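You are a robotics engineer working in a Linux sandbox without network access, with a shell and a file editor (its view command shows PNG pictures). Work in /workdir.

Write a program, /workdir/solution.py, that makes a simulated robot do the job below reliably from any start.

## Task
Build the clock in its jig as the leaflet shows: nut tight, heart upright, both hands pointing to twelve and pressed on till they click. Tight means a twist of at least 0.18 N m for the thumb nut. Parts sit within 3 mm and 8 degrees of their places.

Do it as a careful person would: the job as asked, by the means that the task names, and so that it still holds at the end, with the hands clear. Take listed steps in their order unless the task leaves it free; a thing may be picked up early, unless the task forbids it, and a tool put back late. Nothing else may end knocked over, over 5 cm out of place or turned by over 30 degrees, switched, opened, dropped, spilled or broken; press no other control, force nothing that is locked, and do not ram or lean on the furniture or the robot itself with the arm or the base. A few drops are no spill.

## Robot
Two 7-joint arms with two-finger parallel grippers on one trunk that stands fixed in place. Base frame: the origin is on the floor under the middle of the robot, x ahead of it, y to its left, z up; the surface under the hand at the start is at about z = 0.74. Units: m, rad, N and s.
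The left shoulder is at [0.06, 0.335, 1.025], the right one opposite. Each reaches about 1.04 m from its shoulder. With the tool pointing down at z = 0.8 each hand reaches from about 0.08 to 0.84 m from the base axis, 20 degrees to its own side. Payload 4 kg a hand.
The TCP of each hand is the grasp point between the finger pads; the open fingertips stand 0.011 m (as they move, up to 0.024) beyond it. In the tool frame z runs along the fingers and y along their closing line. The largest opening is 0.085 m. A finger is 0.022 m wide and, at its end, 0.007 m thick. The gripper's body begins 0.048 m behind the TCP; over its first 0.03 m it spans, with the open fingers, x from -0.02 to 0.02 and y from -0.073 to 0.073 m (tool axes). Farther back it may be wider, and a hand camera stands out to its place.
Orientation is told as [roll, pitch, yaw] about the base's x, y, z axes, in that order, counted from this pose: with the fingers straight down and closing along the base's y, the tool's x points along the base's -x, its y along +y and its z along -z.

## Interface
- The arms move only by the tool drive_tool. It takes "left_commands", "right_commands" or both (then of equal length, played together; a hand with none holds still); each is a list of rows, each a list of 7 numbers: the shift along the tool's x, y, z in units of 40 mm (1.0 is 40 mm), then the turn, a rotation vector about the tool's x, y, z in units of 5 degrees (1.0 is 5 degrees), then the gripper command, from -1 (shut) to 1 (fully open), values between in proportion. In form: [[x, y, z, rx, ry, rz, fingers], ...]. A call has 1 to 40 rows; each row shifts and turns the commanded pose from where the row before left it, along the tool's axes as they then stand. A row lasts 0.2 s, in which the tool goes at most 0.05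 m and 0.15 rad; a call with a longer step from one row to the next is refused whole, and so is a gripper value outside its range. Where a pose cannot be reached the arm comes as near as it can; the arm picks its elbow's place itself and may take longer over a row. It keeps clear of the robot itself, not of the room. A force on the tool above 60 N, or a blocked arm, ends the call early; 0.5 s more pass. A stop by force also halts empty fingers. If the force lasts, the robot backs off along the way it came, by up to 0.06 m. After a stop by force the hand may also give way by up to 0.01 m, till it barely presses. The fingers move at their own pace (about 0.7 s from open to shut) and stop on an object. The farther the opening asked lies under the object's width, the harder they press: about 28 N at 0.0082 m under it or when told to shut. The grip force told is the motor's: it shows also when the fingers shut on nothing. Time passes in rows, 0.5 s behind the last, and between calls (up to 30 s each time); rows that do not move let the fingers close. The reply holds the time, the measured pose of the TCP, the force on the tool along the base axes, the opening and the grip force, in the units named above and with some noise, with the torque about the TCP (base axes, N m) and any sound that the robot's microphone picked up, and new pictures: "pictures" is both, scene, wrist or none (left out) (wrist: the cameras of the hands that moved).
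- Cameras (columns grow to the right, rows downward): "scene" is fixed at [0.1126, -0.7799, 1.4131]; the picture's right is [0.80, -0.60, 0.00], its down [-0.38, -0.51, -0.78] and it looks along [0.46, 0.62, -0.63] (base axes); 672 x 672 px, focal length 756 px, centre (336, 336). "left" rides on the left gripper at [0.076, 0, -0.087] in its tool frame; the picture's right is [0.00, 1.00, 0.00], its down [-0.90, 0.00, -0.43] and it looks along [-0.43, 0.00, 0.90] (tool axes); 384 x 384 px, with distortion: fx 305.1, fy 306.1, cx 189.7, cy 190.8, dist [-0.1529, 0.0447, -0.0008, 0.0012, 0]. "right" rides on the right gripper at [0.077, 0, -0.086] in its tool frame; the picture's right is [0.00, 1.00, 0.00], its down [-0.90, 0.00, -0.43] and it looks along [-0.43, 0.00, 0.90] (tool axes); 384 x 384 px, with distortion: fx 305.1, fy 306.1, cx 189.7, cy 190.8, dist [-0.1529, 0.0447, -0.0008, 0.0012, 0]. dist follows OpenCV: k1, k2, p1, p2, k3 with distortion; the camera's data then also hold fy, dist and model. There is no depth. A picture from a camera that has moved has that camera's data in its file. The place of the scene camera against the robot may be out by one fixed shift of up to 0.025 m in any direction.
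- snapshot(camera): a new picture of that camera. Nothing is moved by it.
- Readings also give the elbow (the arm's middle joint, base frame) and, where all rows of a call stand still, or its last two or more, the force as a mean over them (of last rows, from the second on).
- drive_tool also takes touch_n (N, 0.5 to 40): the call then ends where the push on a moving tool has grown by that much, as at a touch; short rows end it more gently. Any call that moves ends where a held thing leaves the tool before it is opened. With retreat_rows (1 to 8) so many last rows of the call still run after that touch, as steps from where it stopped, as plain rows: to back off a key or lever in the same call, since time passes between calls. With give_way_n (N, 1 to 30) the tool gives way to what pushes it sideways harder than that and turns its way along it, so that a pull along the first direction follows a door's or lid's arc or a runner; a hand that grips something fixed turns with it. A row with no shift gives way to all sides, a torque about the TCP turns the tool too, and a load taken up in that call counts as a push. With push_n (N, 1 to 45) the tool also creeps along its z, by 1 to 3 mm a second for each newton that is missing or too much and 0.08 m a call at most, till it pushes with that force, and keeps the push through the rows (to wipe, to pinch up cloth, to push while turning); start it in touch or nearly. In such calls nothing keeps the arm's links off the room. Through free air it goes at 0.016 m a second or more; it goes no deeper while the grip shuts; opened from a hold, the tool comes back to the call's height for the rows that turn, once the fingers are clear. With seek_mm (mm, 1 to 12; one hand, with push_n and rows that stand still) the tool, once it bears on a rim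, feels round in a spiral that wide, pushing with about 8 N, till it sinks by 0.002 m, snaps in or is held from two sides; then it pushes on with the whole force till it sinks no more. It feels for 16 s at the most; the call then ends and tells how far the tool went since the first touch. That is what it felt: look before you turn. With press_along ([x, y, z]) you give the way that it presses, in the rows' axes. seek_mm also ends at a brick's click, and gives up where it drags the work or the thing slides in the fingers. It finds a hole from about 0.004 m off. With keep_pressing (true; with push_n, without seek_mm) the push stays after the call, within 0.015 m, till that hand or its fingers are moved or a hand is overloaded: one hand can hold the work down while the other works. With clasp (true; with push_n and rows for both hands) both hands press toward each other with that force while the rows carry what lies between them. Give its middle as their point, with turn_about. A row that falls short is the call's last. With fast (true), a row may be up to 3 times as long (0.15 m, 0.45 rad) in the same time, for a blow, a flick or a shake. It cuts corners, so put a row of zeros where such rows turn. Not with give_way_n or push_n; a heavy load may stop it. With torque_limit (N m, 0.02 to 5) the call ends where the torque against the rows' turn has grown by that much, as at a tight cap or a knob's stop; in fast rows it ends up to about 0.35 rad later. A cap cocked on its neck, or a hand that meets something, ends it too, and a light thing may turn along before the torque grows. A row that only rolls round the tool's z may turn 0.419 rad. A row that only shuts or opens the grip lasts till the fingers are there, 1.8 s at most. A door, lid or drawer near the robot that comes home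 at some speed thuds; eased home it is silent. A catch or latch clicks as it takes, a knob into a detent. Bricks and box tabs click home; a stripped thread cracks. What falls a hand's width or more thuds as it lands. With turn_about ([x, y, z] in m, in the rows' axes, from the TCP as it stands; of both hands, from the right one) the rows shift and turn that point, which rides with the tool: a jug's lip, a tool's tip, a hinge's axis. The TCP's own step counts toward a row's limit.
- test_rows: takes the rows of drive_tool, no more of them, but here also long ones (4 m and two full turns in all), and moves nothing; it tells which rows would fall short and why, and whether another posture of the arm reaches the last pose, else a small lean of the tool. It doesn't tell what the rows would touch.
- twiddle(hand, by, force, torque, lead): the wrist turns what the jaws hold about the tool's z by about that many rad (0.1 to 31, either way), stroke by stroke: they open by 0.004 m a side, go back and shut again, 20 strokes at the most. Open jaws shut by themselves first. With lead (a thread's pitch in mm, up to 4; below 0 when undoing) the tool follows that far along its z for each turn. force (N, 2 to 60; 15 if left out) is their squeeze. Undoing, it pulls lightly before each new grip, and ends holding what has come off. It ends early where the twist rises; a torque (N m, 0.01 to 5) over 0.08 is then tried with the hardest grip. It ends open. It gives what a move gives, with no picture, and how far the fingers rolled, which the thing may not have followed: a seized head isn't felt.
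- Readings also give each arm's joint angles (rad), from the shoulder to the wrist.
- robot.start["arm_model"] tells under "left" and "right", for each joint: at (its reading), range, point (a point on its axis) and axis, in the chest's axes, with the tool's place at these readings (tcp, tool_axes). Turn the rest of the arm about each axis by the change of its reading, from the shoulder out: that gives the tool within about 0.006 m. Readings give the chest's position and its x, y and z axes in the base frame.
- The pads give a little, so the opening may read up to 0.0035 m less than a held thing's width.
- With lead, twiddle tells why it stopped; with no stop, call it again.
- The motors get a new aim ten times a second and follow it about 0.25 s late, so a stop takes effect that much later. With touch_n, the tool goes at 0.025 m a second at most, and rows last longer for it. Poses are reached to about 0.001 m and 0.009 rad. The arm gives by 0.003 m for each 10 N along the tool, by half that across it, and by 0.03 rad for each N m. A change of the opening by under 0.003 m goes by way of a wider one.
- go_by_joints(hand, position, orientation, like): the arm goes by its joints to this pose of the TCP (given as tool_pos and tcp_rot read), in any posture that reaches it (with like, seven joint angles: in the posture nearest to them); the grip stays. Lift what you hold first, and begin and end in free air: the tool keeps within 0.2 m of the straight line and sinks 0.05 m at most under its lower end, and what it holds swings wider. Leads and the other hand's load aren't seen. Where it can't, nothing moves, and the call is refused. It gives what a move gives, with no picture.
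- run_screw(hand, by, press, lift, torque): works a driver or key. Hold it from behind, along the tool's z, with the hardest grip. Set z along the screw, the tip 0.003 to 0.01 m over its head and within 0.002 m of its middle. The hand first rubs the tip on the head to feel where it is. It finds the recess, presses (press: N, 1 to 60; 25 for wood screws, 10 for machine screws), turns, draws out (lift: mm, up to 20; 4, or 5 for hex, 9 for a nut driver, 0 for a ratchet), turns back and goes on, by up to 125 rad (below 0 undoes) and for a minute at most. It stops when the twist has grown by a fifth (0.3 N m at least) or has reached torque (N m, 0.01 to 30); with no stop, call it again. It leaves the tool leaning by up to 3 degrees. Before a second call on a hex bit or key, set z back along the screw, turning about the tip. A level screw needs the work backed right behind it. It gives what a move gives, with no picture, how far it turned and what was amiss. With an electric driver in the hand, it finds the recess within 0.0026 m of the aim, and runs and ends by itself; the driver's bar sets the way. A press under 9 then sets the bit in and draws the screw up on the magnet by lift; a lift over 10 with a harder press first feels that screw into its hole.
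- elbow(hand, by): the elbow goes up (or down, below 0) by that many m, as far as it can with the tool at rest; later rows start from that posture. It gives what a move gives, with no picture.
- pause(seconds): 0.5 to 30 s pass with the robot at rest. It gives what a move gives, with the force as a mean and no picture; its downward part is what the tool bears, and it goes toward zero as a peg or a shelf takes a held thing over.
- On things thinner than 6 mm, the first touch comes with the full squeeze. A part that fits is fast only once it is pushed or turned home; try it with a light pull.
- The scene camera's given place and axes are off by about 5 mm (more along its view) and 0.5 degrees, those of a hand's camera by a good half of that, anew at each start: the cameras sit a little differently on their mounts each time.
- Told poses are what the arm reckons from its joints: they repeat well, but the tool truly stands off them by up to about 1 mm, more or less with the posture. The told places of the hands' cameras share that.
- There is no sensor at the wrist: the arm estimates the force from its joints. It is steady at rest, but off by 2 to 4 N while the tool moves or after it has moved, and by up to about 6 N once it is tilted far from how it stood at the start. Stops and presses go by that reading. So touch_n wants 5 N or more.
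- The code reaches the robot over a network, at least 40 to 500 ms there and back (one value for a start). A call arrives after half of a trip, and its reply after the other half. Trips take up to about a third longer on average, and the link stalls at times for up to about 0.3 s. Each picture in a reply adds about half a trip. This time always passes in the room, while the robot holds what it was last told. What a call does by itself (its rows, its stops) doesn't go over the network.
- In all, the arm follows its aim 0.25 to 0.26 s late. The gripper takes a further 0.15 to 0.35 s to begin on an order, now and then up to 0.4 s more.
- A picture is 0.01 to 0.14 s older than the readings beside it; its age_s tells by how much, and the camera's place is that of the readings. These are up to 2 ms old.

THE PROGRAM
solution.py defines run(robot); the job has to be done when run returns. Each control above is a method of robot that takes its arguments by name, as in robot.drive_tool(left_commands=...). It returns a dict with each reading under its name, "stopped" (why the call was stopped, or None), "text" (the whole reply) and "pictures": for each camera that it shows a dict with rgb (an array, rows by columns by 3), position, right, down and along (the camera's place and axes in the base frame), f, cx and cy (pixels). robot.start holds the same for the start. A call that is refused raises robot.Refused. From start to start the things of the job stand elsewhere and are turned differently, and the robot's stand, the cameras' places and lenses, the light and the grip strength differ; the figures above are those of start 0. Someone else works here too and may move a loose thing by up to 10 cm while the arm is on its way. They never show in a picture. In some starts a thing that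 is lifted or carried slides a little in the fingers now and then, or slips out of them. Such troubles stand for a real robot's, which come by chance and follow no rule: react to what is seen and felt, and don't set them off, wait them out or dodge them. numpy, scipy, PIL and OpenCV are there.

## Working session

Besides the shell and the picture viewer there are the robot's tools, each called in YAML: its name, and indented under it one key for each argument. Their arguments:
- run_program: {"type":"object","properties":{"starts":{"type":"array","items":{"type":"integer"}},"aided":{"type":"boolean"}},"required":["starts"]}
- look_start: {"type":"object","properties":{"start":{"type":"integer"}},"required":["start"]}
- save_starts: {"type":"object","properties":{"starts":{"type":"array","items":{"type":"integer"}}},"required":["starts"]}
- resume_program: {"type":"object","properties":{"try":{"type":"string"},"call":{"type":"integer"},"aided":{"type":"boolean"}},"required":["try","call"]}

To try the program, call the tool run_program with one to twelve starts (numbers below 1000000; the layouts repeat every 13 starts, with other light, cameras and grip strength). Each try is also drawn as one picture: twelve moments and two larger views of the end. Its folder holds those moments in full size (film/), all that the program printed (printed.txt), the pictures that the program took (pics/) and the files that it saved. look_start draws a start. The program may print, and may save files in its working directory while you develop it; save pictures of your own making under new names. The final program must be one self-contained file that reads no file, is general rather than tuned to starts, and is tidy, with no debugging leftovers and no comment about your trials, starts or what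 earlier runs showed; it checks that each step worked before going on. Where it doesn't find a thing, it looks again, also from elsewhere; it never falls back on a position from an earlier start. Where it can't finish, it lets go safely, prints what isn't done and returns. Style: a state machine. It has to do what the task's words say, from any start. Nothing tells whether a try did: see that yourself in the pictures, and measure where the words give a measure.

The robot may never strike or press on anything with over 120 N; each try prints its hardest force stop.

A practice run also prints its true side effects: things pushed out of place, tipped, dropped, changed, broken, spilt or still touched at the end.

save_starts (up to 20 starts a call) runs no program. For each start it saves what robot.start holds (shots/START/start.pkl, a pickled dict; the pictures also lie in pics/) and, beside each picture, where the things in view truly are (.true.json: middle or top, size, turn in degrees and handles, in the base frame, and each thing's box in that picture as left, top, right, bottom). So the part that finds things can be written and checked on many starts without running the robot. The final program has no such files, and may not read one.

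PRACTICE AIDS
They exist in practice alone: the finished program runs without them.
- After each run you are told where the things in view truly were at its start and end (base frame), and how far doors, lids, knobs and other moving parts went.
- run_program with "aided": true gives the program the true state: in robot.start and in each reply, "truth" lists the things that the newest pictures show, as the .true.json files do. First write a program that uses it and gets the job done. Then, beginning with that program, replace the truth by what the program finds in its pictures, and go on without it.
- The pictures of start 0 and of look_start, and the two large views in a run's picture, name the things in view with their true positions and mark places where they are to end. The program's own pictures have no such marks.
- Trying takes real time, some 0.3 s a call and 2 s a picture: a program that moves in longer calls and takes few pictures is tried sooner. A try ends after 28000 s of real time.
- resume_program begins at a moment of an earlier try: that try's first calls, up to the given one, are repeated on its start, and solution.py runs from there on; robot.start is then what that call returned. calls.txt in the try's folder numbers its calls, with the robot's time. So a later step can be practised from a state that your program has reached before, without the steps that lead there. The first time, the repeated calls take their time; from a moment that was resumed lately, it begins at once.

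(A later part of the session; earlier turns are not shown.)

```bash
cd /workdir && cat src/80_build.py
```

```text
# ---------------------------------------------------------------- the job

SURVEY_PLACES = {"left": ((0.45, 0.45), (0.75, 0.45), (0.72, 0.15), (0.45, 0.15)),
                 "right": ((0.45, -0.5), (0.72, -0.5), (0.70, -0.15), (0.45, -0.15))}
SURVEY_SHIFTS = ((0, 0), (0.04, 0.12), (-0.04, -0.12))
CALIBRATION_VIEWS = ((0.24, 0, 25), (0.22, 85, 10), (0.22, -85, 10), (0.19, 0, -5))     # distance, twist, tilt
SLANTS = ((0, -5 * DEG), (75 * DEG, 50 * DEG), (-75 * DEG, 50 * DEG))                   # twist, tilt
NUT_TORQUE = 0.27
CLICK_PUSH = 20
NUT_DOWN = 19.3 * MM    # height of the tight nut above the underside of the dial


class State(Enum):
    SURVEY = auto()
    CALIBRATE = auto()
    FIND_JIG = auto()
    CHOOSE = auto()
    LOCATE = auto()
    PLAN = auto()
    GRASP = auto()
    SET_DOWN = auto()
    ALIGN = auto()
    POINT = auto()
    SEAT = auto()
    CHECK = auto()
    TIGHTEN = auto()
    INSPECT = auto()
    RECOVER = auto()
    FINISH = auto()
    DONE = auto()


# How often a state may be entered for one part before the job is given up.
PATIENCE = {State.SURVEY: 4, State.LOCATE: 30, State.TIGHTEN: 4, State.INSPECT: 4, State.RECOVER: 14}


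class Builder:
    """The state machine: each state is a method that does its step, checks it and gives the next state."""

    def __init__(self, robot):
        self.robot = robot
        self.bench = Bench(TABLE_HEIGHT)
        self.arms = self.right, self.left = [Arm(robot, side, self.bench) for side in ("right", "left")]
        self.planner = Planner(self.arms, self.bench)
        self.steps = leaflet_steps()
        self.movement, self.dial, self.nut = self.steps[:3]
        self.state, self.visits = State.SURVEY, Counter()
        self.arm = self.right       # the arm at work
        self.part = self.pose = self.move = None        # the part in question, where it lies and how it is to be moved
        self.hints = {}             # where to look first for a part
        self.unpressed = set(self.steps[-2:])       # parts that have yet to be pressed home, even if they look so
        self.overview, self.views = [], []
        self.misses = 0             # seatings that failed since the part was taken
        self.blocker = None         # a part that keeps the fingers from another
        self.suspects = []          # paints and places that were looked at for being in the way
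        self.ready = self.tight = self.inspected = False

    def run(self):
        while self.state is not State.DONE:
            self.visits[self.state, self.part] += 1
            if self.visits[self.state, self.part] > PATIENCE.get(self.state, math.inf):
                self.state = State.FINISH
            try:
                self.state = getattr(self, self.state.name.lower())()
            except (Trouble, self.robot.Refused) as trouble:
                print(f"{self.state.name}{' ' + self.part.name if self.part else ''}: {trouble}")
                self.state = State.RECOVER

    # ---- helpers

    def use(self, arm):
        """Take an arm to work, with the other one out of the way."""
        if arm is not self.arm and norm(self.arm.stance - self.arm.home) > 0.01:
            self.arm.travel(self.arm.home, WIDE)
        self.arm = arm
        return arm

    def on_table(self, spot):
        return np.r_[spot[:2], self.bench.top]

    def redraw(self):
        self.bench.wipe()
        for arm, view in self.overview:
            view.remount(arm.mount)
            self.bench.add(view, grace=0)

    def waiting(self):
        return [part for part in self.steps if part not in self.bench.built]

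    def seat_of(self, part):
        """Where a part belongs."""
        bench = self.bench
        if part is self.movement:
            return bench.jig @ upright(0, 0, 10 * MM)
        if part is self.dial:
            spindle = bench.built[self.movement][:3, 3]
            return upright(*spindle[:2], bench.jig[2, 3] + 26.3 * MM, azimuth(spindle - apply(bench.jig, [-46 * MM, 0, 0])))
        place = hour_place(part.hour) * MM if part.hour else (0, 0)
        return bench.built[self.dial] @ upright(*place, part.seat * MM)

    def in_place(self, part, pose):
        seat = self.seat_of(part)
        off = pose[:3, 3] - seat[:3, 3]
        turned = lean(pose) if part is self.nut or part.kind == "hand" else part.difference(pose, seat)
        return norm(off[:2]) < 2.6 * MM and -9 * MM < off[2] < 2.6 * MM and turned < 5.5 * DEG

    def under_dial(self, points):
        """Whether any of the points is where the dial will cover it or bar the way to it."""
        return np.linalg.norm(points[:, :2] - self.bench.jig[:2, 3], axis=1).min() < 0.106

    def sight_dial(self, views, others=()):
        """Put the dial where these views show it, so that their errors cancel."""
        pose, agree = fit(DIAL, self.bench.built[self.dial], views, (1.5, 1.5, 0.5, 0, 0, 0.4), (6, 4, 2, 1.5),
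                          others=[*self.bench.bodies(but=self.dial), *others])
        if agree > 0.5:
            self.bench.built[self.dial] = pose
        return agree > 0.5

    def measure(self, part, views):
        """The pose of a part if the views show it in its place."""
        pose, agree = fit(part.shape, self.seat_of(part), views, (1, 1, 2, 0, 0, 4 * bool(part.period)),
                          others=self.bench.bodies(but=part))
        coloured = part is self.dial or np.mean([likeness(view, part.shape, pose)[0] for view in views]) > 0.14
        return pose if coloured and agree > (0.4 if part.kind == "hand" else 0.55) and self.in_place(part, pose) else None

    def suspect(self, parts, place, reach):
        """Turn to the nearest of these parts that may reach to so near a place, unless it was looked at before."""
        near = [(norm(spot - place) - np.ptp(part.shape.points[:, 0]) / 2, part, spot)
                for part in parts for spot in self.bench.spots(part) if norm(spot - place) > 0.008
                and all(paint != part.paint or norm(spot - old) > 0.012 for paint, old in self.suspects)]
        distance, part, spot = min(near, key=lambda found: found[0], default=(math.inf, None, None))
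        if distance < reach:
            self.suspects.append((part.paint, spot))
            self.part, self.hints[part] = part, spot
        return distance < reach

    def reopen(self, part):
        """Count a part as not fitted any more; it is looked for first in its place."""
        self.hints[part] = self.bench.built.pop(part)[:2, 3]

    def look_at_clock(self, *directions):
        target = self.bench.jig[:3, 3] + 0.03 * Z
        return [self.use(self.right).look(target, 0.21, twist * DEG, tilt * DEG) for twist, tilt in directions]

    def look_again(self, reason, spot):
        print(f"the {self.part.name} {reason}")
        self.hints[self.part] = spot[:2]
        return State.LOCATE

    def carry(self, height):
        """Bring the part over where it is to be put, and see how it sits in the fingers there."""
        part, move, arm = self.part, self.move, self.arm
        view = arm.travel(arm.above(move.put, height), picture=True)
        hold, agree = find_hold(part, move.hold, view)
        if agree > 0.35:
            move.hold, arm.load = hold, apply(hold, part.shape.points[::3])
        return view, agree > 0.35

    def release(self):
        """Open the fingers a little and go up; gives the view from there."""
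        self.arm.load = EMPTY
        self.arm.grip(min(max(self.arm.opening + 2 * MM, self.move.width) + 6 * MM, WIDE))
        self.arm.rise(0.04, picture=True)
        return self.arm.view()

    # ---- states

    def survey(self):
        """Picture the whole table from above, each time from a little elsewhere."""
        shift = SURVEY_SHIFTS[(self.visits[State.SURVEY, self.part] - 1) % len(SURVEY_SHIFTS)]
        self.overview = [(arm, self.use(arm).look(self.on_table(np.add(place, shift)), 0.4))
                         for arm in (self.left, self.right) for place in SURVEY_PLACES[arm.side]]
        self.redraw()
        if self.ready:
            return State.LOCATE
        self.bench.jig = self.bench.find_plate(JIG, TURN / 2)
        self.bench.leaflet = self.bench.jig @ LEAFLET_FROM_JIG
        return State.CALIBRATE

    def calibrate(self):
        """Find how the hands' cameras sit, each from several views of a large thing."""
        for arm, shapes in ((self.left, (BOARD, JIG)), (self.right, (DIAL, JIG))):
            for shape in shapes:
                pose = self.bench.find_plate(shape, DEG if shape is DIAL else TURN / 2)
                views = [self.use(arm).look(pose[:3, 3], distance, twist * DEG, tilt * DEG)
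                         for distance, twist, tilt in CALIBRATION_VIEWS]
                mount = np.zeros(6)
                if shape is DIAL:
                    _, agree = fit_dial(pose, views, mount)
                else:
                    _, agree = fit(shape, pose, views, (12, 12, 1, 0, 0, 5), (16, 12, 8, 5, 3, 2, 1.5), mount=mount)
                if agree > 0.65:
                    arm.mount = mount
                    break
            else:
                raise Trouble(f"the {arm.side} camera's views do not agree")
        self.redraw()
        return State.FIND_JIG

    def find_jig(self):
        """Measure the jig, and the leaflet behind it."""
        pose, views = self.bench.jig, self.look_at_clock((0, 25), (-60, 10))
        pose, agree = likeliest(fit(JIG, pose @ upright(0, 0, 0, turn), views, (6, 6, 1, 0, 0, 4), (8, 5, 3, 2, 1.5))
                                for turn in (0, TURN / 2))
        if agree < 0.5:
            raise Trouble("the jig is not seen clearly")
        self.bench.jig, self.bench.leaflet = pose, find_leaflet(pose, [view for _, view in self.overview])
        self.redraw()
        self.bench.add(views[0])
        self.ready = True
        return State.CHOOSE

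    def choose(self):
        """Take up the leaflet's next step, or first a part that the dial would cover."""
        waiting = self.waiting()
        if self.nut not in waiting and not self.tight:
            return State.TIGHTEN
        if not waiting:
            self.part = None
            return State.FINISH if self.inspected else State.INSPECT
        self.part = waiting[0]
        if self.part in (self.movement, self.dial):
            self.suspect(self.steps[2:], self.bench.jig[:2, 3], 0.106)
        return State.LOCATE

    def locate(self):
        """Look closely at the places where the part may be, until it is found."""
        part, tried = self.part, []
        due = part is self.waiting()[0]
        while len(tried) < (7 if due else 1):
            if part in self.hints:
                spots = [self.hints.pop(part)]
            elif part is self.dial:
                spots = [self.bench.find_plate(DIAL, DEG)[:2, 3], self.bench.jig[:2, 3]]
            else:
                spots = self.bench.spots(part)
            spot = next((spot for spot in spots if all(norm(spot - old) > 0.012 for old in tried)), None)
            if spot is None:
                break
            tried.append(spot)
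            self.pose = self.examine(spot)
            if self.pose is not None:
                return State.PLAN
        return State.SURVEY if due else State.CHOOSE

    def examine(self, spot):
        """The pose of the part if it lies near the spot, from a view from above and one aslant."""
        part, floors = self.part, self.bench.floors(spot)
        at_seat = part is self.waiting()[0] and norm(self.seat_of(part)[:2, 3] - spot) < 0.015
        if at_seat:
            floors += [self.seat_of(part)[2, 3] + height * MM for height in (0, min(part.entry, 10))]
        target = np.r_[spot, np.mean(floors) + 0.01]
        distance = 0.24 if part in (self.movement, self.dial) else 0.19
        arm = self.use(min(self.arms, key=lambda arm: arm.viewpoint(target, distance)[1] + 40 * arm.shyness))
        self.views = [arm.look(target, distance, 0, CAMERA_TILT + (0, -16, 16)[self.visits[State.SURVEY, part] % 3] * DEG)]
        self.bench.add(self.views[0])
        if part is not self.dial and not at_seat:
            spot = min(self.bench.spots(part), key=lambda other: norm(other - spot), default=None)
            if spot is None or norm(spot - target[:2]) > 0.035:
                return None
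        slant = min(SLANTS, key=lambda slant: arm.viewpoint(target, distance, *slant)[1] + 5 * abs(slant[0]))
        self.views.append(arm.look(target, distance, *slant))
        if at_seat and self.dial in self.bench.built:
            self.sight_dial(self.views)
        if at_seat and (pose := self.measure(part, self.views)) is not None:
            return pose
        if part is self.dial:
            pose, agree = search_dial(self.views, self.on_table(spot))
            return pose if agree > 0.6 else None
        pose, score, agree = search_pose(part, self.views, spot, floors)
        return pose if score > 0.45 and agree > 0.45 and has_paint(self.views, part, pose) else None

    def plan(self):
        """Choose a move to the seat or, if there is no good one, to a handier place on the table."""
        part, pose = self.part, self.pose
        due = part is self.waiting()[0]
        if not due and part is not self.blocker and not self.under_dial(apply(pose, part.shape.points)):
            return State.CHOOSE
        if due and self.in_place(part, pose) and part not in self.unpressed:
            self.bench.built[part] = pose
            return State.CHOOSE
        self.bench.add(self.views[0], without=[(part.shape, pose)])
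        self.bench.berth = max(4 - 2 * self.visits[State.RECOVER, part], -2) * MM
        limit = 6 + 3 * self.visits[State.SET_DOWN, part]
        move = due and self.planner.to_seat(part, pose, self.seat_of(part), limit) or self.planner.to_table(part, pose, 25)
        self.bench.add(self.views[0])
        if move is None or move.crowding > 2:
            others = [other for other in self.waiting()[1:] if other is not part and other is not self.dial]
            if self.suspect(others, apply(pose, part.shape.middle)[:2], np.ptp(part.shape.points[:, 1]) / 2 + 0.02):
                self.blocker = self.part
                return State.LOCATE
        if move is None:
            raise Trouble("there is no way to take it")
        self.move = move
        return State.GRASP

    def grasp(self):
        """Make sure from just above that the part is still there, take it and lift it."""
        part, move, arm = self.part, self.move, self.use(self.move.arm)
        self.planner.failed.append(move.grasp)
        view = arm.travel(arm.above(move.grasp, 0.04), move.opening, picture=True)
        pose, agree = fit(part.shape, self.pose, [view], (2, 2, 0.2, 0, 0, 2 * bool(part.period)), (6, 4, 2, 1.5),
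                          others=self.bench.bodies())
        if agree < 0.4 or (part is not self.dial and likeness(view, part.shape, pose)[0] < 0.35):
            return self.look_again("is no longer where it was", apply(self.pose, part.shape.middle))
        if not arm.lower(arm.stance_of(pose @ inverse(move.hold)), step=3 * MM):
            raise Trouble("the fingers meet something on the way to it")
        move.hold[(0, 2), 3] = (inverse(arm.tool) @ pose)[(0, 2), 3]
        arm.grip(SHUT, picture=True)
        if not -5.5 * MM < arm.opening - move.width < 2 * MM:
            raise Trouble(f"the fingers closed to {arm.opening / MM:.0f} mm on it")
        gripped, agree = find_gripped(part, arm.tool @ move.hold, arm.view(), self.bench.bodies())
        if agree > 0.5:
            move.hold = inverse(arm.tool) @ gripped
        self.planner.failed.pop()
        self.bench.draw(part.shape, pose, "table")
        if part in (self.movement, self.dial):
            self.bench.tallest = Bench.LOOSE
        self.misses, self.blocker = 0, None
        arm.load, arm.held, arm.clicked = apply(move.hold, part.shape.points[::3]), arm.opening, False
        if part.kind == "hand" and move.final and self.in_place(part, pose):
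            return State.POINT      # it may be fast on its shaft, and is not pulled
        arm.rise(0.03)
        return State.ALIGN if move.final else State.SET_DOWN

    def set_down(self):
        """Put the part on the table, to be taken anew, unless something is seen or felt to lie there."""
        part, move, arm = self.part, self.move, self.arm
        view, seen = self.carry(0.03)
        wary = seen and self.visits[State.RECOVER, part] < 5
        put = move.put.copy()
        if abs(upright_tilt(move.hold) - put[4]) < 15 * DEG and part.kind == "peg":
            put[4] = upright_tilt(move.hold)
        put = raised(put, self.bench.top - MM - arm.points(put)[:, 2].min())
        if wary:
            self.bench.add(view, carried=[(part.shape, arm.tool @ move.hold)])
            if self.bench.room()[0][self.bench.cell(apply(tool_pose(put), arm.load))].min() < 2 * MM:
                raise Trouble("something lies where it was to be put")
        if not arm.lower(put, 3 * MM, 2.5 * MM) and wary and arm.tool[2, 3] - put[2] > 10 * MM:
            self.bench.draw(part.shape, arm.tool @ move.hold, "glare")
            raise Trouble("it meets something on the way to the table")
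        self.hints[part] = apply(arm.tool @ move.hold, part.shape.middle)[:2]
        if part in (self.movement, self.dial):
            self.bench.tallest = Bench.TALL
        self.release()
        if part is self.dial and self.misses:       # it may have drawn the movement up with it
            self.reopen(self.movement)
            self.unpressed.add(self.movement)
            return State.CHOOSE
        return State.LOCATE

    def align(self):
        """Bring the part just over its seat, and aim anew by a picture of both."""
        part, move, arm = self.part, self.move, self.arm
        before = move.hold
        view, seen = self.carry((part.entry + 12) * MM)
        if not seen:
            raise Trouble("it is not seen clearly in the fingers")
        slid = inverse(before) @ move.hold
        wary = part.kind == "hand" and self.visits[State.RECOVER, part] < 5
        if wary and (abs(slid[2, 3]) > 2.5 * MM or lean(slid) > 5 * DEG):
            raise Trouble("it has slid too far in the fingers to be pressed on")
        held, shift = [(part.shape, arm.tool @ move.hold)], np.eye(4)
        if part is self.movement:
            jig, agree = fit(JIG, self.bench.jig, [view], (1.5, 1.5, 0.5, 0, 0, 0.4), (6, 4, 2, 1.5), others=held)
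            shift = jig @ inverse(self.bench.jig) if agree > 0.4 else shift
        elif part is not self.dial:
            self.sight_dial([view], held)
        seat = shift @ self.seat_of(part)
        move.put = min(seatings(arm, part, move.hold, seat), key=lambda stance: abs(stance[3] - move.put[3]))
        if arm.strain(move.put) > 1.05 or self.planner.crowding(move.put, move.width) > 15:
            raise Trouble("it cannot be seated as it lies in the fingers now")
        over = arm.above(move.put, (part.entry + 8) * MM)
        arm.drive(arm.line(np.r_[over[:2], max(over[2], arm.stance[2]), over[3:]]))
        return State.POINT if part.kind == "hand" else State.SEAT

    def point(self):
        """Thread a hand onto its shaft, short of the click, and turn it till it is seen to point to twelve."""
        part, move, arm, seat = self.part, self.move, self.arm, self.seat_of(self.part)
        for _ in range(3):
            short = raised(move.put, 3.5 * MM)
            if arm.clicked or arm.tool[2, 3] < short[2] + 2 * MM or arm.lower(short):
                break
            arm.circle(np.r_[short[:2], arm.tool[2, 3] - 1.5 * MM, short[3:]])
            move.put[:2] = arm.tool[:2, 3]
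        for _ in range(0 if arm.clicked else 3):
            arm.drive([], still=1, picture=True)
            hold, agree = find_hold(part, move.hold, arm.view())
            off = wrap(azimuth(seat[:3, 0]) - azimuth((arm.tool @ hold)[:3, 0]))
            if agree < 0.35 or abs(off) < 2 * DEG:
                break
            turn = upright(*seat[:3, 3], off) @ frame(-seat[:3, 3])
            move.hold, move.put = hold, arm.stance_of(turn @ tool_pose(move.put))
            arm.drive(arm.line(np.r_[move.put[:2], arm.stance[2], move.put[3:]]))
        return State.SEAT

    def seat(self):
        """Lower the part into its seat, feel for the way in if it stands on a rim, and press it home."""
        part, arm = self.part, self.arm
        arm.lower(raised(self.move.put, -3 * MM), near=6 * MM)
        home = self.push_home(2.5 * MM)
        on_pin = part is self.dial and arm.tool[2, 3] - self.move.put[2] < 12 * MM
        if not home and not on_pin:
            arm.press(10, seek_mm=4)
            found = "it sank" in (arm.reply["stopped"] or "")
            home = self.push_home(5 * MM if found and part.kind == "peg" else 2.5 * MM)
        if home and part.kind == "hand" and not arm.clicked:
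            arm.drive([], still=1, picture=True)
            home = self.measure(part, [arm.view()]) is not None
            for force in (CLICK_PUSH, part.force) if home else ():
                arm.press(force)
        if home:
            return State.CHECK
        self.misses += 1
        arm.rise(0.02)
        if self.misses >= (2 if part is self.dial else 3):
            raise Trouble("it does not go into its seat")
        return State.ALIGN

    def push_home(self, within):
        """Press the part down for as long as it sinks; tells whether it is so near the depth of its seat then."""
        arm = self.arm
        for _ in range(6):
            before = arm.tool[2, 3]
            arm.press(self.part.force)
            if arm.tool[2, 3] - self.move.put[2] < within or arm.clicked and self.part.kind == "hand":
                return True
            if before - arm.tool[2, 3] < 2 * MM:
                break
        return False

    def check(self):
        """Let go, and see that the part sits where it belongs."""
        part = self.part
        if self.arm.clicked or part.kind != "hand":
            self.unpressed.discard(part)
        views = [self.release()]
        if part in (self.movement, self.dial):
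            views = self.look_at_clock((0, 25), (-60, 5))
        else:
            self.sight_dial(views)
        pose = self.measure(part, views)
        if pose is None or part in self.unpressed:
            return self.look_again("is not seen to be in its place", self.seat_of(part)[:3, 3])
        self.bench.built[part] = pose
        if part is self.movement:
            self.bench.add(views[0])
        return State.CHOOSE

    def tighten(self):
        """Run the nut down its thread with the fingers, till it takes the full twist and turns no more."""
        arm, dial = self.use(self.right), self.bench.built[self.dial]
        stance = arm.stance_of(tool_pose([*apply(dial, [0, 0, NUT_DOWN + finger_tip(0.025) + 2.7 * MM]), math.pi, 0]))
        arm.travel(arm.above(stance, 0.03), 0.036)
        stops, tight = 0, False
        for _ in range(10):
            arm.grip(0.036)
            if not arm.lower(np.r_[stance[:3], arm.stance[3:]], step=3 * MM):
                raise Trouble("the fingers meet something on the way to it")
            stopped, rolled = arm.twiddle(31, NUT_TORQUE)
            stops = stops + 1 if stopped else 0
            if tight := stopped and (rolled < 0.15 or stops == 3):      # a weak grip slips on a tight nut
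                break
        arm.grip(0.04)
        arm.rise(0.04)
        views = self.look_at_clock((0, 25), (-60, -5))
        self.sight_dial(views)
        down = self.bench.built[self.dial] @ upright(0, 0, NUT_DOWN)
        pose, agree = fit(NUT, down @ upright(0, 0, 3 * MM), views, (1, 1, 3, 0, 0, 10))
        if not tight or agree < 0.4 or pose[2, 3] - down[2, 3] > 2.5 * MM:
            raise Trouble("it is not down and tight")
        self.bench.built[self.nut], self.tight = down, True
        return State.CHOOSE

    def inspect(self):
        """Look the whole clock over, and take up again any peg that is not in its place."""
        views = self.look_at_clock((0, 25), (-70, 0), (70, 0))
        self.sight_dial(views)
        poses = {part: self.measure(part, views) for part in self.steps[3:]}
        self.bench.built.update({part: pose for part, pose in poses.items() if pose is not None})
        astray = [part for part, pose in poses.items() if pose is None and part.kind == "peg"]
        for part in astray:
            print(f"the {part.name} is not seen to be in its place")
            self.reopen(part)
        self.bench.add(views[0])
        self.inspected = not astray
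        return State.CHOOSE

    def recover(self):
        """Get the hand clear; then set down what it holds, or look around where things went wrong."""
        arm = self.arm
        arm.resync()
        if len(arm.load):
            arm.rise(0.01)
            self.move.put = self.planner.unload(self.part, self.move)
            if self.move.put is not None:
                return State.SET_DOWN
            self.put_down_here()
        if self.part in (self.movement, self.dial):
            self.bench.tallest = Bench.TALL
        self.suspects.clear()
        arm.grip(min(max(arm.opening + 6 * MM, 0.02), WIDE))
        arm.rise(0.02)
        if not self.ready:
            return State.SURVEY
        if self.part in self.waiting():
            here = arm.stance[:2].copy()
            self.bench.add(arm.look(self.on_table(here), 0.3), grace=1)
            near = [spot for spot in self.bench.spots(self.part) if norm(spot - here) < 0.12 and self.part is not self.dial]
            self.hints[self.part] = min(near, key=lambda spot: norm(spot - here), default=here)
        return State.CHOOSE

    def put_down_here(self):
        """Lower what is held onto whatever is under it, and let go."""
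        arm = self.arm
        arm.lower(raised(arm.stance, self.bench.top - arm.points(arm.stance)[:, 2].min()), step=3 * MM)
        self.release()

    def finish(self):
        """Let go, take the hands away and tell what is left undone."""
        try:
            if len(self.arm.load):
                self.put_down_here()
            for arm in (self.arm, *self.arms):
                if norm(arm.stance - arm.home) > 0.01:
                    arm.travel(arm.home, WIDE)
        except (Trouble, self.robot.Refused) as trouble:
            print(f"the hands are not clear: {trouble}")
        undone = [f"fit the {part.name}" for part in self.waiting()] + ["tighten the nut"] * (not self.tight)
        undone += [f"point the {part.name} to twelve" for part, pose in self.bench.built.items()
                   if part.kind == "hand" and part.difference(pose, self.seat_of(part)) > 8 * DEG]
        print("Not done: " + ", ".join(undone) if undone else "The clock is built.")
        return State.DONE


def run(robot):
    Builder(robot).run()
```

```bash
cd /workdir && ls runs/023_start64 && tail -40 runs/023_start64/debug.txt | cut -c1-260; echo; tail -5 runs/023_start64/calls.txt | cut -c1-250; cat dev/wrap.py | head -80
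```

```text
calls.txt
debug.txt
film
film.png
log.z
pics
printed.txt
solution.py
state_0023.z
state_0031.z
state_0037.z
state_0045.z
state_0052.z
state_0062.z
state_0066.z
state_0083.z
state_0091.z
state_0098.z
state_0106.z
state_0111.z
state_0120.z
state_0125.z
state_0134.z
state_0139.z
state_0175.z
state_0180.z
state_0189.z
state_0194.z
state_0203.z
state_0208.z
state_0216.z
state_0220.z
state_0228.z
state_0233.z
state_0241.z
state_0246.z
state_0254.z
state_0259.z
state_0267.z
state_0272.z
state_0290.z
state_0296.z
state_0306.z
state_0310.z
state_0313.z
tiles0.png
tiles1.png
tiles2.png
tiles3.png
tiles4.png
   #298 search minute hand (745.4,-264.3,740.0 yaw65.9 lean0.0) iou 0.96 ag 0.96 paint True 0.8s
#298 t1060.5 plan minute hand (1822)
   cost 0.11 right grasp[745.4,-264.3,765.8,-126,0] put[614.2,-179.3,831.1,-192,0] w15.9 op24.9 final True 0.1s
#298 t1060.5 grasp minute hand (1822)
   #299 fit MINUTE_HAND (745.1,-264.4,740.0 yaw65.9 lean0.0) ag 0.97 d[-0.3 -0.   0. ] w[-0. -0.  0.]
   #301 fit MINUTE_HAND (745.0,-264.2,740.1 yaw66.0 lean0.2) ag 0.97 d[-0.1  0.1  0. ] w[-0.  -0.   0.3]
   #301 fit MINUTE_HAND (744.9,-263.9,740.1 yaw59.2 lean0.2) ag 0.32 d[-0.2  0.5  0. ] w[-0.   0.   0.4]
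   #301 fit MINUTE_HAND (745.6,-264.4,740.1 yaw71.5 lean0.2) ag 0.34 d[ 0.5 -0.   0. ] w[-0.   0.  -1.2]
   #301 fit MINUTE_HAND (745.3,-264.1,740.1 yaw50.8 lean0.2) ag 0.32 d[0.2 0.2 0. ] w[-0.  0. -1.]
   #301 fit MINUTE_HAND (745.2,-264.1,740.1 yaw81.5 lean0.2) ag 0.31 d[0.1 0.2 0. ] w[-0.  -0.   1.8]
   opening 15.7 tool-put 
#302 t1071.5 align minute hand (1836)
   #303 hold d[-0.2 -0.6 -0.6] w[0.  0.6 0.2] lean 1 ag 0.94 0.7s 
   #303 fit DIAL (614.3,-179.2,765.6 yaw-0.4 lean0.0) ag 0.95 d[0.1 0.1 0.3] w[ 0.  0. -0.]
#304 t1076.9 point minute hand (1846)
   #306 hold d[-0.   0.  -0.2] w[-0.   0.2 -0. ] lean 0 ag 0.97 0.7s 
#306 t1081.1 seat minute hand (1855)
   #308 t1085.7 drive_tool {'push_n': 8} [ 615.1 -180.2  831.8] F [-1.6, -2.4, 8.2] op 0.0157 
   opening 15.7 tool-put [ 0.4 -0.2  1.1]
#308 t1085.7 check minute hand (1866)
   #310 fit DIAL (614.4,-178.7,765.7 yaw-0.2 lean0.0) ag 0.93 d[0.1 0.4 0. ] w[0.  0.  0.2]
   #310 fit MINUTE_HAND (614.5,-179.2,806.5 yaw-0.2 lean0.0) ag 0.89 d[ 0.1 -0.5  0.9] w[0. 0. 0.]
#310 t1089.8 inspect  (1872)
   #313 fit DIAL (614.5,-178.7,765.7 yaw0.2 lean0.0) ag 0.98 d[0.1 0.1 0. ] w[0.  0.  0.4]
   #313 fit SQUARE (615.3,-258.5,767.8 yaw1.4 lean0.0) ag 0.98 d[0.6 0.2 0.6] w[0.  0.  1.2]
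   #313 fit SQUARE (534.7,-179.7,767.4 yaw0.4 lean0.0) ag 0.95 d[ 0.2 -0.8  0.2] w[0.  0.  0.2]
   #313 fit SQUARE (613.8,-98.8,767.6 yaw0.4 lean0.0) ag 0.98 d[-0.4 -0.1  0.4] w[0.  0.  0.3]
   #313 fit HEART (695.5,-178.0,767.5 yaw0.8 lean0.0) ag 0.98 d[1.  0.4 0.3] w[0.  0.  0.6]
   #313 fit teal (545.8,-219.6,767.0 yaw0.2 lean0.0) ag 0.95 d[ 0.4 -0.7 -0.3] w[0. 0. 0.]
   #313 fit green (575.4,-248.4,767.2 yaw0.2 lean0.0) ag 0.92 d[ 0.6 -0.3  0. ] w[0. 0. 0.]
   #313 fit yellow (655.1,-247.6,767.4 yaw0.2 lean0.0) ag 0.93 d[0.4 0.2 0.2] w[0. 0. 0.]
   #313 fit orange (684.0,-218.1,767.4 yaw0.2 lean0.0) ag 0.89 d[0.1 0.3 0.2] w[0. 0. 0.]
   #313 fit brown (683.2,-138.2,767.3 yaw0.2 lean0.0) ag 0.93 d[-0.5  0.3  0.1] w[0. 0. 0.]
   #313 fit pink (653.8,-109.3,767.3 yaw0.2 lean0.0) ag 0.85 d[-0.5  0.   0.1] w[0. 0. 0.]
   #313 fit purple (574.0,-110.0,767.2 yaw0.2 lean0.0) ag 0.93 d[-0.3 -0.5 -0. ] w[0. 0. 0.]
   #313 fit blue (544.9,-139.7,767.0 yaw0.2 lean0.0) ag 0.93 d[-0.2 -0.7 -0.2] w[0. 0. 0.]
   #313 fit HOUR_HAND (614.3,-179.1,795.9 yaw1.4 lean0.0) ag 0.78 d[-0.2 -0.5  0.8] w[0.  0.  1.2]
   #313 fit MINUTE_HAND (614.5,-179.2,806.9 yaw-0.3 lean0.0) ag 0.86 d[-0.  -0.5  1.2] w[ 0.   0.  -0.4]
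#313 t1100.7 finish  (1884)
The clock is built.

310 1089.8 s drive_tool
311 1092.4 s drive_tool
312 1095.7 s drive_tool
313 1100.7 s drive_tool
314 1105.9 s drive_tool

# ================= development wrapper (not part of the final program)
import pickle, zlib, io, os, time, glob, traceback
RESUME = None
_print=print; _out=[]
def print(*a): _out.append(' '.join(map(str,a)))
#CONFIG
class Rec:
    def __init__(s, robot, base=0):
        s.r=robot; s.start=robot.start; s.Refused=robot.Refused; s.n=base; s.log=[]; s.tag=''; s.verbose=False
    def __getattr__(s, name):
        f=getattr(s.r,name)
        def call(**k):
            s.n+=1
            o=f(**k)
            if o.get('pictures'):
                s.log.append(dict({kk:v for kk,v in o.items() if kk not in('text',)},tag=s.tag,n=s.n))
            special=name!='drive_tool' or 'push_n' in k or o.get('stopped') or 'torque_limit' in k
            if special:
                h=k.get('hand') or ('left' if 'left_commands' in k else 'right')
                extra=[l.split('; the commanded')[0] for l in o['text'].split('\n') if not l.startswith(('left_','right_','chest','time_s','left joints','right joints','truth','left_','right_'))]
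                print(f"   #{s.n} t{o['time_s']} {name}",{a:b for a,b in k.items() if 'commands' not in a and a not in('pictures','press_along')},np.round(np.array(o[h+'_tool_pos'])*1e3,1),'F',o[h+'_wrist_force'],'op',o[h+'_opening'],' | '.join(extra).replace('the force on the tool changed by as much as was asked','TOUCH').replace(' hand)',')')[:400])
            s.last=o
            return o
        return call
def _named():
    d={k:v for k,v in globals().items() if isinstance(v,(Shape,State)) or (isinstance(v,type) and v.__module__==Shape.__module__)}
    d.update({'S'+s.name:s for s in State})
    return d
def _dump(b,name):
    ids={id(v):k for k,v in _named().items()}
    class P(pickle.Pickler):
        def persistent_id(s,o):
            if isinstance(o,Rec): return 'robot'
            if isinstance(o,Part): return 'part:'+o.name
            return ids.get(id(o))
    f=io.BytesIO(); d=b.bench.distances; b.bench.distances=None
    keep=[(v,{k:v.__dict__.pop(k) for k in('tones',) if k in v.__dict__}) for v in [v for _,v in b.overview]+b.views]
    for _,v in b.overview: v.masks={}
    P(f).dump(b); b.bench.distances=d
    for v,k in keep: v.__dict__.update(k)
    open(name,'wb').write(zlib.compress(f.getvalue(),1))
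def _load(name,robot):
    named=_named(); parts={p.name:p for p in leaflet_steps()}
    class U(pickle.Unpickler):
        def persistent_load(s,k):
            return robot if k=='robot' else parts[k[5:]] if k.startswith('part:') else named[k]
    return U(io.BytesIO(zlib.decompress(open(name,'rb').read()))).load()
def _sname(sh):
    return next((k for k,v in globals().items() if v is sh),sh.paints[0])
def _ps(p): return f"({p[0,3]*1e3:.1f},{p[1,3]*1e3:.1f},{p[2,3]*1e3:.1f} yaw{azimuth(p[:3,0])/DEG:.1f} lean{lean(p)/DEG:.1f})"
def _st(s): return f"[{s[0]*1e3:.1f},{s[1]*1e3:.1f},{s[2]*1e3:.1f},{s[3]/DEG:.0f},{s[4]/DEG:.0f}]"
_t0=time.time(); _tiles=[]; _quiet=[0]; _rec=[None]
def _tile(v,shape,pose,text,others=()):
    loc,n,px,w=find_edges(v,shape,pose,2,others); al=v.project(apply(pose,shape.points))
    lo,hi=np.maximum(al.min(0),0),np.minimum(al.max(0),384); c=(lo+hi)/2; half=max((hi-lo).max()/2*1.15,30); zoom=100/half
    M=np.array([[zoom,0,-(c[0]-half)*zoom],[0,zoom,-(c[1]-half)*zoom]],float)
    im=cv2.warpAffine(v.rgb,M,(200,200),flags=cv2.INTER_CUBIC).clip(0,255).astype(np.uint8)
    if len(loc):
        for u in v.project(apply(pose,loc)): cv2.circle(im,tuple(int(q) for q in ((u-c+half)*zoom).round()),0,(0,255,255),-1)
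    cv2.putText(im,text,(2,12),0,0.4,(255,255,255),2); cv2.putText(im,text,(2,12),0,0.4,(0,0,0),1)
    _tiles.append(im)
_fit=fit
def fit(shape,pose,views,slack,*a,**k):
    p,ag=_fit(shape,pose,views,slack,*a,**k)
    if not _quiet[0] and _rec[0]:
        d=(p[:3,3]-pose[:3,3])*1e3; w=spin_vector(p[:3,:3]@pose[:3,:3].T)/DEG
        if k.get('axes') is not None: d=k['axes'].T@d; w=k['axes'].T@w
        print(f"   #{_rec[0].n} fit {_sname(shape)} {_ps(p)} ag {ag:.2f} d{np.round(d,1)} w{np.round(w,1)}"+(f" mount{np.round(k['mount']*1e3,1)}" if k.get('mount') is not None else ''))
        if shape is not PLAIN_DIAL: _tile(views[-1],shape,p,f"{_rec[0].n} {_sname(shape)} {ag:.2f}",k.get('others',()))
    return p,ag
_search=search_pose
def search_pose(part,views,spot,floors,*a,**k):
    _quiet[0]+=1; t=time.process_time()
    try: p,sc,ag=_search(part,views,spot,floors,*a,**k)
    finally: _quiet[0]-=1
    if _rec[0]:
        print(f"   #{_rec[0].n} search {part.name} {_ps(p)} iou {sc:.2f} ag {ag:.2f} paint {has_paint(views,part,p)} {time.process_time()-t:.1f}s")
        for v in views: _tile(v,part.shape,p,f"{_rec[0].n} {part.name[:8]} {sc:.2f} {ag:.2f}")
    return p,sc,ag
```

```bash
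cd /workdir && cat src/50_arm.py
```

```text
# ---------------------------------------------------------------- the arms
# A stance is [x, y, z, yaw, tilt] of the tool. Its closing line is always level, a tilt above zero
# raises the camera's side, and the yaw is unwrapped so that it follows the last joint.

DOWN = np.diag([-1.0, 1.0, -1.0])
CAMERA = np.array([0.0765, 0, -0.0865])
CAMERA_TILT = 25.5 * DEG        # with this tilt the camera looks straight down
WIDE = 0.085
SHUT = 0.0
EMPTY = np.zeros((0, 3))


class Trouble(Exception):
    """Something did not go as planned."""


def tool_pose(stance):
    x, y, z, yaw, tilt = stance
    c, s, ct, st = math.cos(yaw), math.sin(yaw), math.cos(tilt), math.sin(tilt)
    return np.array([[-c * ct, -s, -c * st, x], [-s * ct, c, -s * st, y], [st, 0, -ct, z], [0, 0, 0, 1]])


def raised(stance, height):
    return stance + np.array([0, 0, height, 0, 0])


def hull_points(x0, x1, y0, y1, z0, z1, spacing):
    """Points on the surface of a box; sizes in mm."""
    axes = [np.linspace(a, b, math.ceil(abs(b - a) / spacing) + 1) for a, b in ((x0, x1), (y0, y1), (z0, z1))]
    grid = np.stack(np.meshgrid(*axes), -1).reshape(-1, 3)
    return grid[((grid == [x0, y0, z0]) | (grid == [x1, y1, z1])).any(1)] * MM


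@cache
def hand_points(opening):
    """Points that wrap the fingers, the gripper's body, the wrist and the camera, in the tool frame."""
    half, tip = opening / 2 / MM, finger_tip(opening) / MM
    finger = np.vstack([hull_points(-11, 11, half, half + 7.5, tip - 12, tip, 6),
                        hull_points(-11, 11, half, half + 14, tip - 36, tip - 14, 11),
                        hull_points(-15, 15, half, half + 30, tip - 56, tip - 37, 15)])
    camera = hull_points(-24, 24, -24, 24, -30, 3, 16) @ spin(-Y * CAMERA_TILT).T + CAMERA
    wrist = [np.c_[ring(48, corners=12), np.full(12, z)] * MM for z in range(-300, -75, 30)]
    return np.vstack([finger, finger * [1, -1, 1], camera, *wrist, hull_points(-20, 20, -73, 73, -78, -48, 20),
                      hull_points(45, 90, -48, 48, -195, -150, 45), hull_points(-75, -45, -25, 25, -150, -100, 25)])


class Arm:
    def __init__(self, robot, side, bench):
        self.robot, self.side, self.bench = robot, side, bench
        self.sign = 1 if side == "left" else -1
        model = robot.start["arm_model"][side]
        shoulder, elbow, wrist = (np.array(model["point"][joint]) for joint in (1, 3, 5))
        self.shoulder = np.array(robot.start["chest position"]) + shoulder @ np.array(robot.start["chest axes"])
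        self.upper, self.fore, self.hand = norm(elbow - shoulder), norm(wrist - elbow), norm(model["tcp"] - wrist)
        self.mount = np.zeros(6)
        self.asked = WIDE
        self.shyness = 0.3 * (side == "left")
        self.load = EMPTY       # points of what is carried, in the tool frame
        self.held = 0.0         # the opening with which it was taken
        self.clicked = False
        self.cramped = False    # whether a move fell short with nothing in its way
        self.read(robot.start)
        self.aim, self.stance, self.doubt = self.tool.copy(), self.actual(), 1.0
        self.home = np.array([0.36, self.sign * 0.52, 1.02, self.sign * 200 * DEG, 0])

    def read(self, reply):
        self.reply = reply
        self.tool = frame(reply[self.side + "_tool_pos"],
                          Rotation.from_euler("xyz", reply[self.side + "_tcp_rot"]).as_matrix() @ DOWN)
        self.opening = reply[self.side + "_opening"]
        self.clicked |= re.search(r"heard:.*(snap|click)", reply.get("text", "")) is not None

    def actual(self):
        return self.stance_of(self.tool, -self.sign * self.reply[self.side + "_joint angles"][6])

    def stance_of(self, tool, twist=0.0):
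        """The stance of a tool pose, with the last joint within half a turn of a twist."""
        yaw, tilt = azimuth(tool[:3, 1]) - 90 * DEG, math.atan2(tool[2, 0], -tool[2, 2])
        middle = azimuth(tool[:3, 3] - self.hand * tool[:3, 2] - self.shoulder) + self.sign * 180 * DEG + twist
        return np.r_[tool[:3, 3], middle + wrap(yaw - middle), tilt]

    def strain(self, stance):
        """How awkward a stance is for the arm: 0 is easy, and from 1 on it is out of reach."""
        tool = tool_pose(stance)
        span = tool[:3, 3] - self.hand * tool[:3, 2] - self.shoulder
        length, bearing = norm(span), azimuth(span)
        spare = self.upper + self.fore - length
        if spare < 0.006 or norm(span[:2]) < 0.24 or tool[0, 3] < 0.22:
            return math.inf
        at_wrist = math.acos((self.fore ** 2 + length ** 2 - self.upper ** 2) / (2 * self.fore * length))
        slope = math.asin(span[2] / length) - at_wrist
        ahead = norm(span[:2]) - self.fore * math.cos(slope)    # of the elbow; at 0 the shoulder may flip over
        forearm = math.cos(slope) * heading(bearing) + math.sin(slope) * Z
        bend = math.acos(np.clip(forearm @ tool[:3, 2], -1, 1))
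        droop = (math.sin(slope) * heading(bearing) - math.cos(slope) * Z) @ tool[:3, 2]    # at 0 the wrist may flip over
        twist = stance[3] - bearing - self.sign * 180 * DEG
        swerve = math.asin(np.clip(tool[:3, 2] @ heading(bearing + 90 * DEG) / max(math.sin(bend), 0.5), -1, 1))
        return max(0.0, (0.04 - spare) / 0.034, (0.36 - length) / 0.07, (bend - 90 * DEG) / (22 * DEG), 1 - droop / 0.25,
                   1.2 - ahead / 0.09, (abs(twist) + 0.7 * abs(swerve) - 110 * DEG) / (55 * DEG))

    def points(self, stance, opening=None):
        opening = round(max(self.asked, self.opening) if opening is None else opening, 3)
        return apply(tool_pose(stance), np.vstack([hand_points(opening), self.load]))

    def free(self, stance, margin, most):
        return self.strain(stance) < most and self.bench.headroom(self.points(stance)) >= margin

    def above(self, stance, least):
        """The lowest free stance that is at least so far above another."""
        for height in np.arange(least, 0.15, 0.005):
            if self.bench.headroom(self.points(raised(stance, height))) >= 0.01:
                break
        return raised(stance, height)

    def drive(self, stances, opening=None, still=0, picture=False, **options):
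        """Send the tool through stances, a row each, and then stand still for some rows."""
        if opening is not None:
            self.asked = opening
        grip = float(np.clip(2 * self.asked / WIDE - 1, -1, 1))
        rows, before = [], self.aim.copy()
        for stance in stances:
            step = inverse(self.aim) @ tool_pose(stance)
            rows.append([*map(float, step[:3, 3] / 0.04), *map(float, spin_vector(step[:3, :3]) / (5 * DEG)), grip])
            self.aim, self.stance = tool_pose(stance), np.array(stance)
        rows += [[0.0] * 6 + [grip]] * still
        while rows:
            batch, rows = rows[:40], rows[40:]
            self.read(self.robot.drive_tool(**{self.side + "_commands": batch}, **options,
                                            pictures="wrist" if picture and not rows else "none"))
            if self.reply["stopped"]:
                break
        if len(self.load) and (self.opening < self.held - 5 * MM or "left the tool" in (self.reply["stopped"] or "")):
            self.load = EMPTY
            self.resync()
            raise Trouble("it slipped out of the fingers")
        miss = self.tool[:3, 3] - self.aim[:3, 3]
        ended = self.reply["stopped"] or "push_n" in options
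        short = not ended and norm(miss) > (20 if self.doubt > 1 else 12) * MM
        self.cramped |= short
        if ended or short:
            self.resync()
            return False
        distance = norm(before[:3, 3] - self.aim[:3, 3])
        if distance > 2 * MM:
            # The aim is reckoned from the landings, each a little off it; it is the less sure the longer the way.
            self.doubt = 1 - 1 / (1 + self.doubt + (distance / 0.08) ** 2)
            self.aim[:3, 3] += self.doubt * miss
            self.stance[:3] = self.aim[:3, 3]
        return True

    def resync(self):
        """Take the tool's place as the aim, after a call that ended elsewhere than asked."""
        stance = self.actual()
        turned = norm(spin_vector(self.aim[:3, :3].T @ self.tool[:3, :3])) > 0.02
        self.aim = frame(self.tool[:3, 3], (self.tool if turned else self.aim)[:3, :3])
        self.stance, self.doubt = (stance if turned else np.r_[stance[:3], self.stance[3:]]), 10.0

    def line(self, goal, step=0.03, turn=0.1):
        """Stances on the straight way to a goal, easing in and out."""
        return eased([self.stance, goal], step, turn)

    def grip(self, opening, picture=False):
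        self.drive([], opening, still=1, picture=picture)

    def lower(self, goal, near=2 * MM, step=1.3 * MM):
        """Go down slowly to a stance or to a touch that is felt twice; tells whether it came near the stance."""
        for _ in range(4):
            before = self.tool[2, 3]
            self.drive(self.line(goal, step), touch_n=6)
            if self.tool[2, 3] - goal[2] < near or before - self.tool[2, 3] < 1.5 * MM:
                break
        return self.tool[2, 3] - goal[2] < near

    def circle(self, middle):
        """Go round a stance in a small spiral, out and in again."""
        radii = 1.8 * MM * np.sin(np.linspace(0, math.pi, 20))
        self.drive([middle + np.r_[radius * heading(step * 50 * DEG), 0, 0] for step, radius in enumerate(radii)])

    def press(self, force, **options):
        """Push straight down."""
        self.drive([], still=4, push_n=force, press_along=[float(v) for v in -self.aim[2, :3]], **options)

    def twiddle(self, angle, torque):
        """Turn what lies between the fingers; tells whether the twist rose to the torque, and how far they rolled."""
        self.read(self.robot.twiddle(hand=self.side, by=angle, force=15, torque=torque))
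        self.resync()
        return "rose to the torque" in (self.reply["stopped"] or ""), self.reply["fingers rolled"]

    def rise(self, least, picture=False):
        """Go straight up until the hand and its load are above everything."""
        if not self.drive(self.line(self.above(self.stance, least), 0.012), still=int(picture), picture=picture):
            raise Trouble(f"the {self.side} hand does not come up: {self.reply['stopped']}")

    def route(self, goal):
        """Stances on a way to a goal that stays in reach and low, but above everything."""
        change = goal - self.stance
        share = np.linspace(0, 1, 8 + round(norm(change[:3]) / 0.02 + norm(change[3:]) / 0.25))[:, None]
        direct = self.stance + change * share
        arch = np.minimum(1, 5 * np.minimum(share, 1 - share))
        inward = unit(self.shoulder[:2] + [0.38, 0] - direct[:, :2])
        margin = min(0.008, *(self.bench.headroom(self.points(end)) - 2 * MM for end in (self.stance, goal)))
        most = max(1, self.strain(self.stance) + 0.05)
        apart = np.abs(share - share.T) * len(share)
        for pull in (0, 0.03, 0.07, -0.06, 0.12, 0.2):
            way = direct + arch * np.c_[inward * pull, np.zeros((len(share), 3))]
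            for _ in range(3):
                lack = np.array([margin - self.bench.headroom(self.points(stance)) for stance in way])
                if lack.max() <= 0:
                    break
                ramps = np.where(lack > 0, lack + 2 * MM, 0) - 0.012 * np.maximum(apart - 1, 0)
                way[1:-1, 2] += np.maximum(ramps, 0).max(1)[1:-1]
            if all(self.free(stance, margin, most) for stance in way[1:-1]):
                return way
        return None

    def unwind(self):
        """Bring the arm back to its usual posture, high above the table."""
        self.drive(self.line(raised(self.stance, max(0.0, 1.02 - self.stance[2]))))
        bearing, self.cramped = -self.sign * 15 * DEG, False
        for tilt, ahead in itertools.product((50, 35, 65), (0.48, 0.4)):
            tool = tool_pose([*(self.shoulder + ahead * heading(bearing))[:2], 1.08, bearing + math.pi, tilt * DEG])
            try:
                self.read(self.robot.go_by_joints(
                    hand=self.side, position=tool[:3, 3].tolist(), like=[bearing, 0.1, 0.0, 1.9, 0.0, 0.3, 0.0],
                    orientation=Rotation.from_matrix(tool[:3, :3] @ DOWN).as_euler("xyz").tolist()))
                return self.resync()
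            except self.robot.Refused:
                continue
        raise Trouble(f"the {self.side} arm does not get back to its usual posture")

    def travel(self, goal, opening=None, picture=False):
        joints = np.abs(self.reply[self.side + "_joint angles"])
        if self.cramped or joints[0] > 115 * DEG or joints[4] > 90 * DEG + abs(self.stance[4]):
            self.unwind()
        way = self.route(goal)
        if way is None:
            hub = np.r_[self.shoulder[:2] + [0.42, -self.sign * 0.1], 0.96, (self.stance[3] + goal[3]) / 2, 0]
            way = self.route(hub)
            if way is None or not self.drive(eased(way)) or (way := self.route(goal)) is None:
                raise Trouble(f"the {self.side} arm finds no way")
        pace = (0.022, 0.11) if len(self.load) else (0.042, 0.135)
        if not self.drive(eased(way, *pace), opening, still=int(picture), picture=picture):
            raise Trouble(f"the {self.side} arm stopped on its way: {self.reply['stopped']}")
        return self.view() if picture else None

    def view(self):
        return View(self.reply["pictures"][self.side], self.tool, self.opening, self.mount)

    def viewpoint(self, target, distance, twist=0.0, tilt=CAMERA_TILT):
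        """The free stance nearest to the wanted twist and tilt from which the camera looks at a target."""
        ahead = azimuth(target - self.shoulder) + self.sign * 180 * DEG
        changes = itertools.product(range(-120, 121, 15), range(-45, 46, 5), (0, 0.03, 0.07))
        for turn, tip, back in sorted(changes, key=lambda c: abs(c[0]) / 6 + abs(c[1]) + 300 * c[2]):
            stance = np.array([0, 0, 0, ahead + twist + turn * DEG, tilt + tip * DEG])
            sight = CAMERA + spin(-Y * (CAMERA_TILT - 3 * DEG)) @ Z * (distance + back)
            stance[:3] = target - tool_pose(stance)[:3, :3] @ sight
            if self.free(stance, 0.015, 0.85):
                return stance, abs(turn) / 6 + abs(tip) + 300 * back
        return None, math.inf

    def look(self, target, distance, twist=0.0, tilt=CAMERA_TILT):
        stance, _ = self.viewpoint(target, distance, twist, tilt)
        if stance is None:
            raise Trouble(f"the {self.side} arm cannot look at {np.round(target, 2)}")
        return self.travel(stance, None if len(self.load) else WIDE, picture=True)


def eased(way, step=0.03, turn=0.1):
    """Stances along a way, no more than a step and a turn apart, starting and ending slowly."""
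    way = np.array(way)
    legs = np.diff(way, axis=0)
    rows = np.r_[0, np.cumsum(np.maximum(np.linalg.norm(legs[:, :3], axis=1) / step,
                                         np.linalg.norm(legs[:, 3:], axis=1) / turn) + 1e-9)]
    count = math.ceil(rows[-1]) + 2
    pace = np.minimum(np.minimum(np.arange(count) + 0.7, count - 0.3 - np.arange(count)) / 2, 1)
    marks = np.cumsum(pace) / pace.sum() * rows[-1]
    return np.array([np.interp(marks, rows, column) for column in way.T]).T
```

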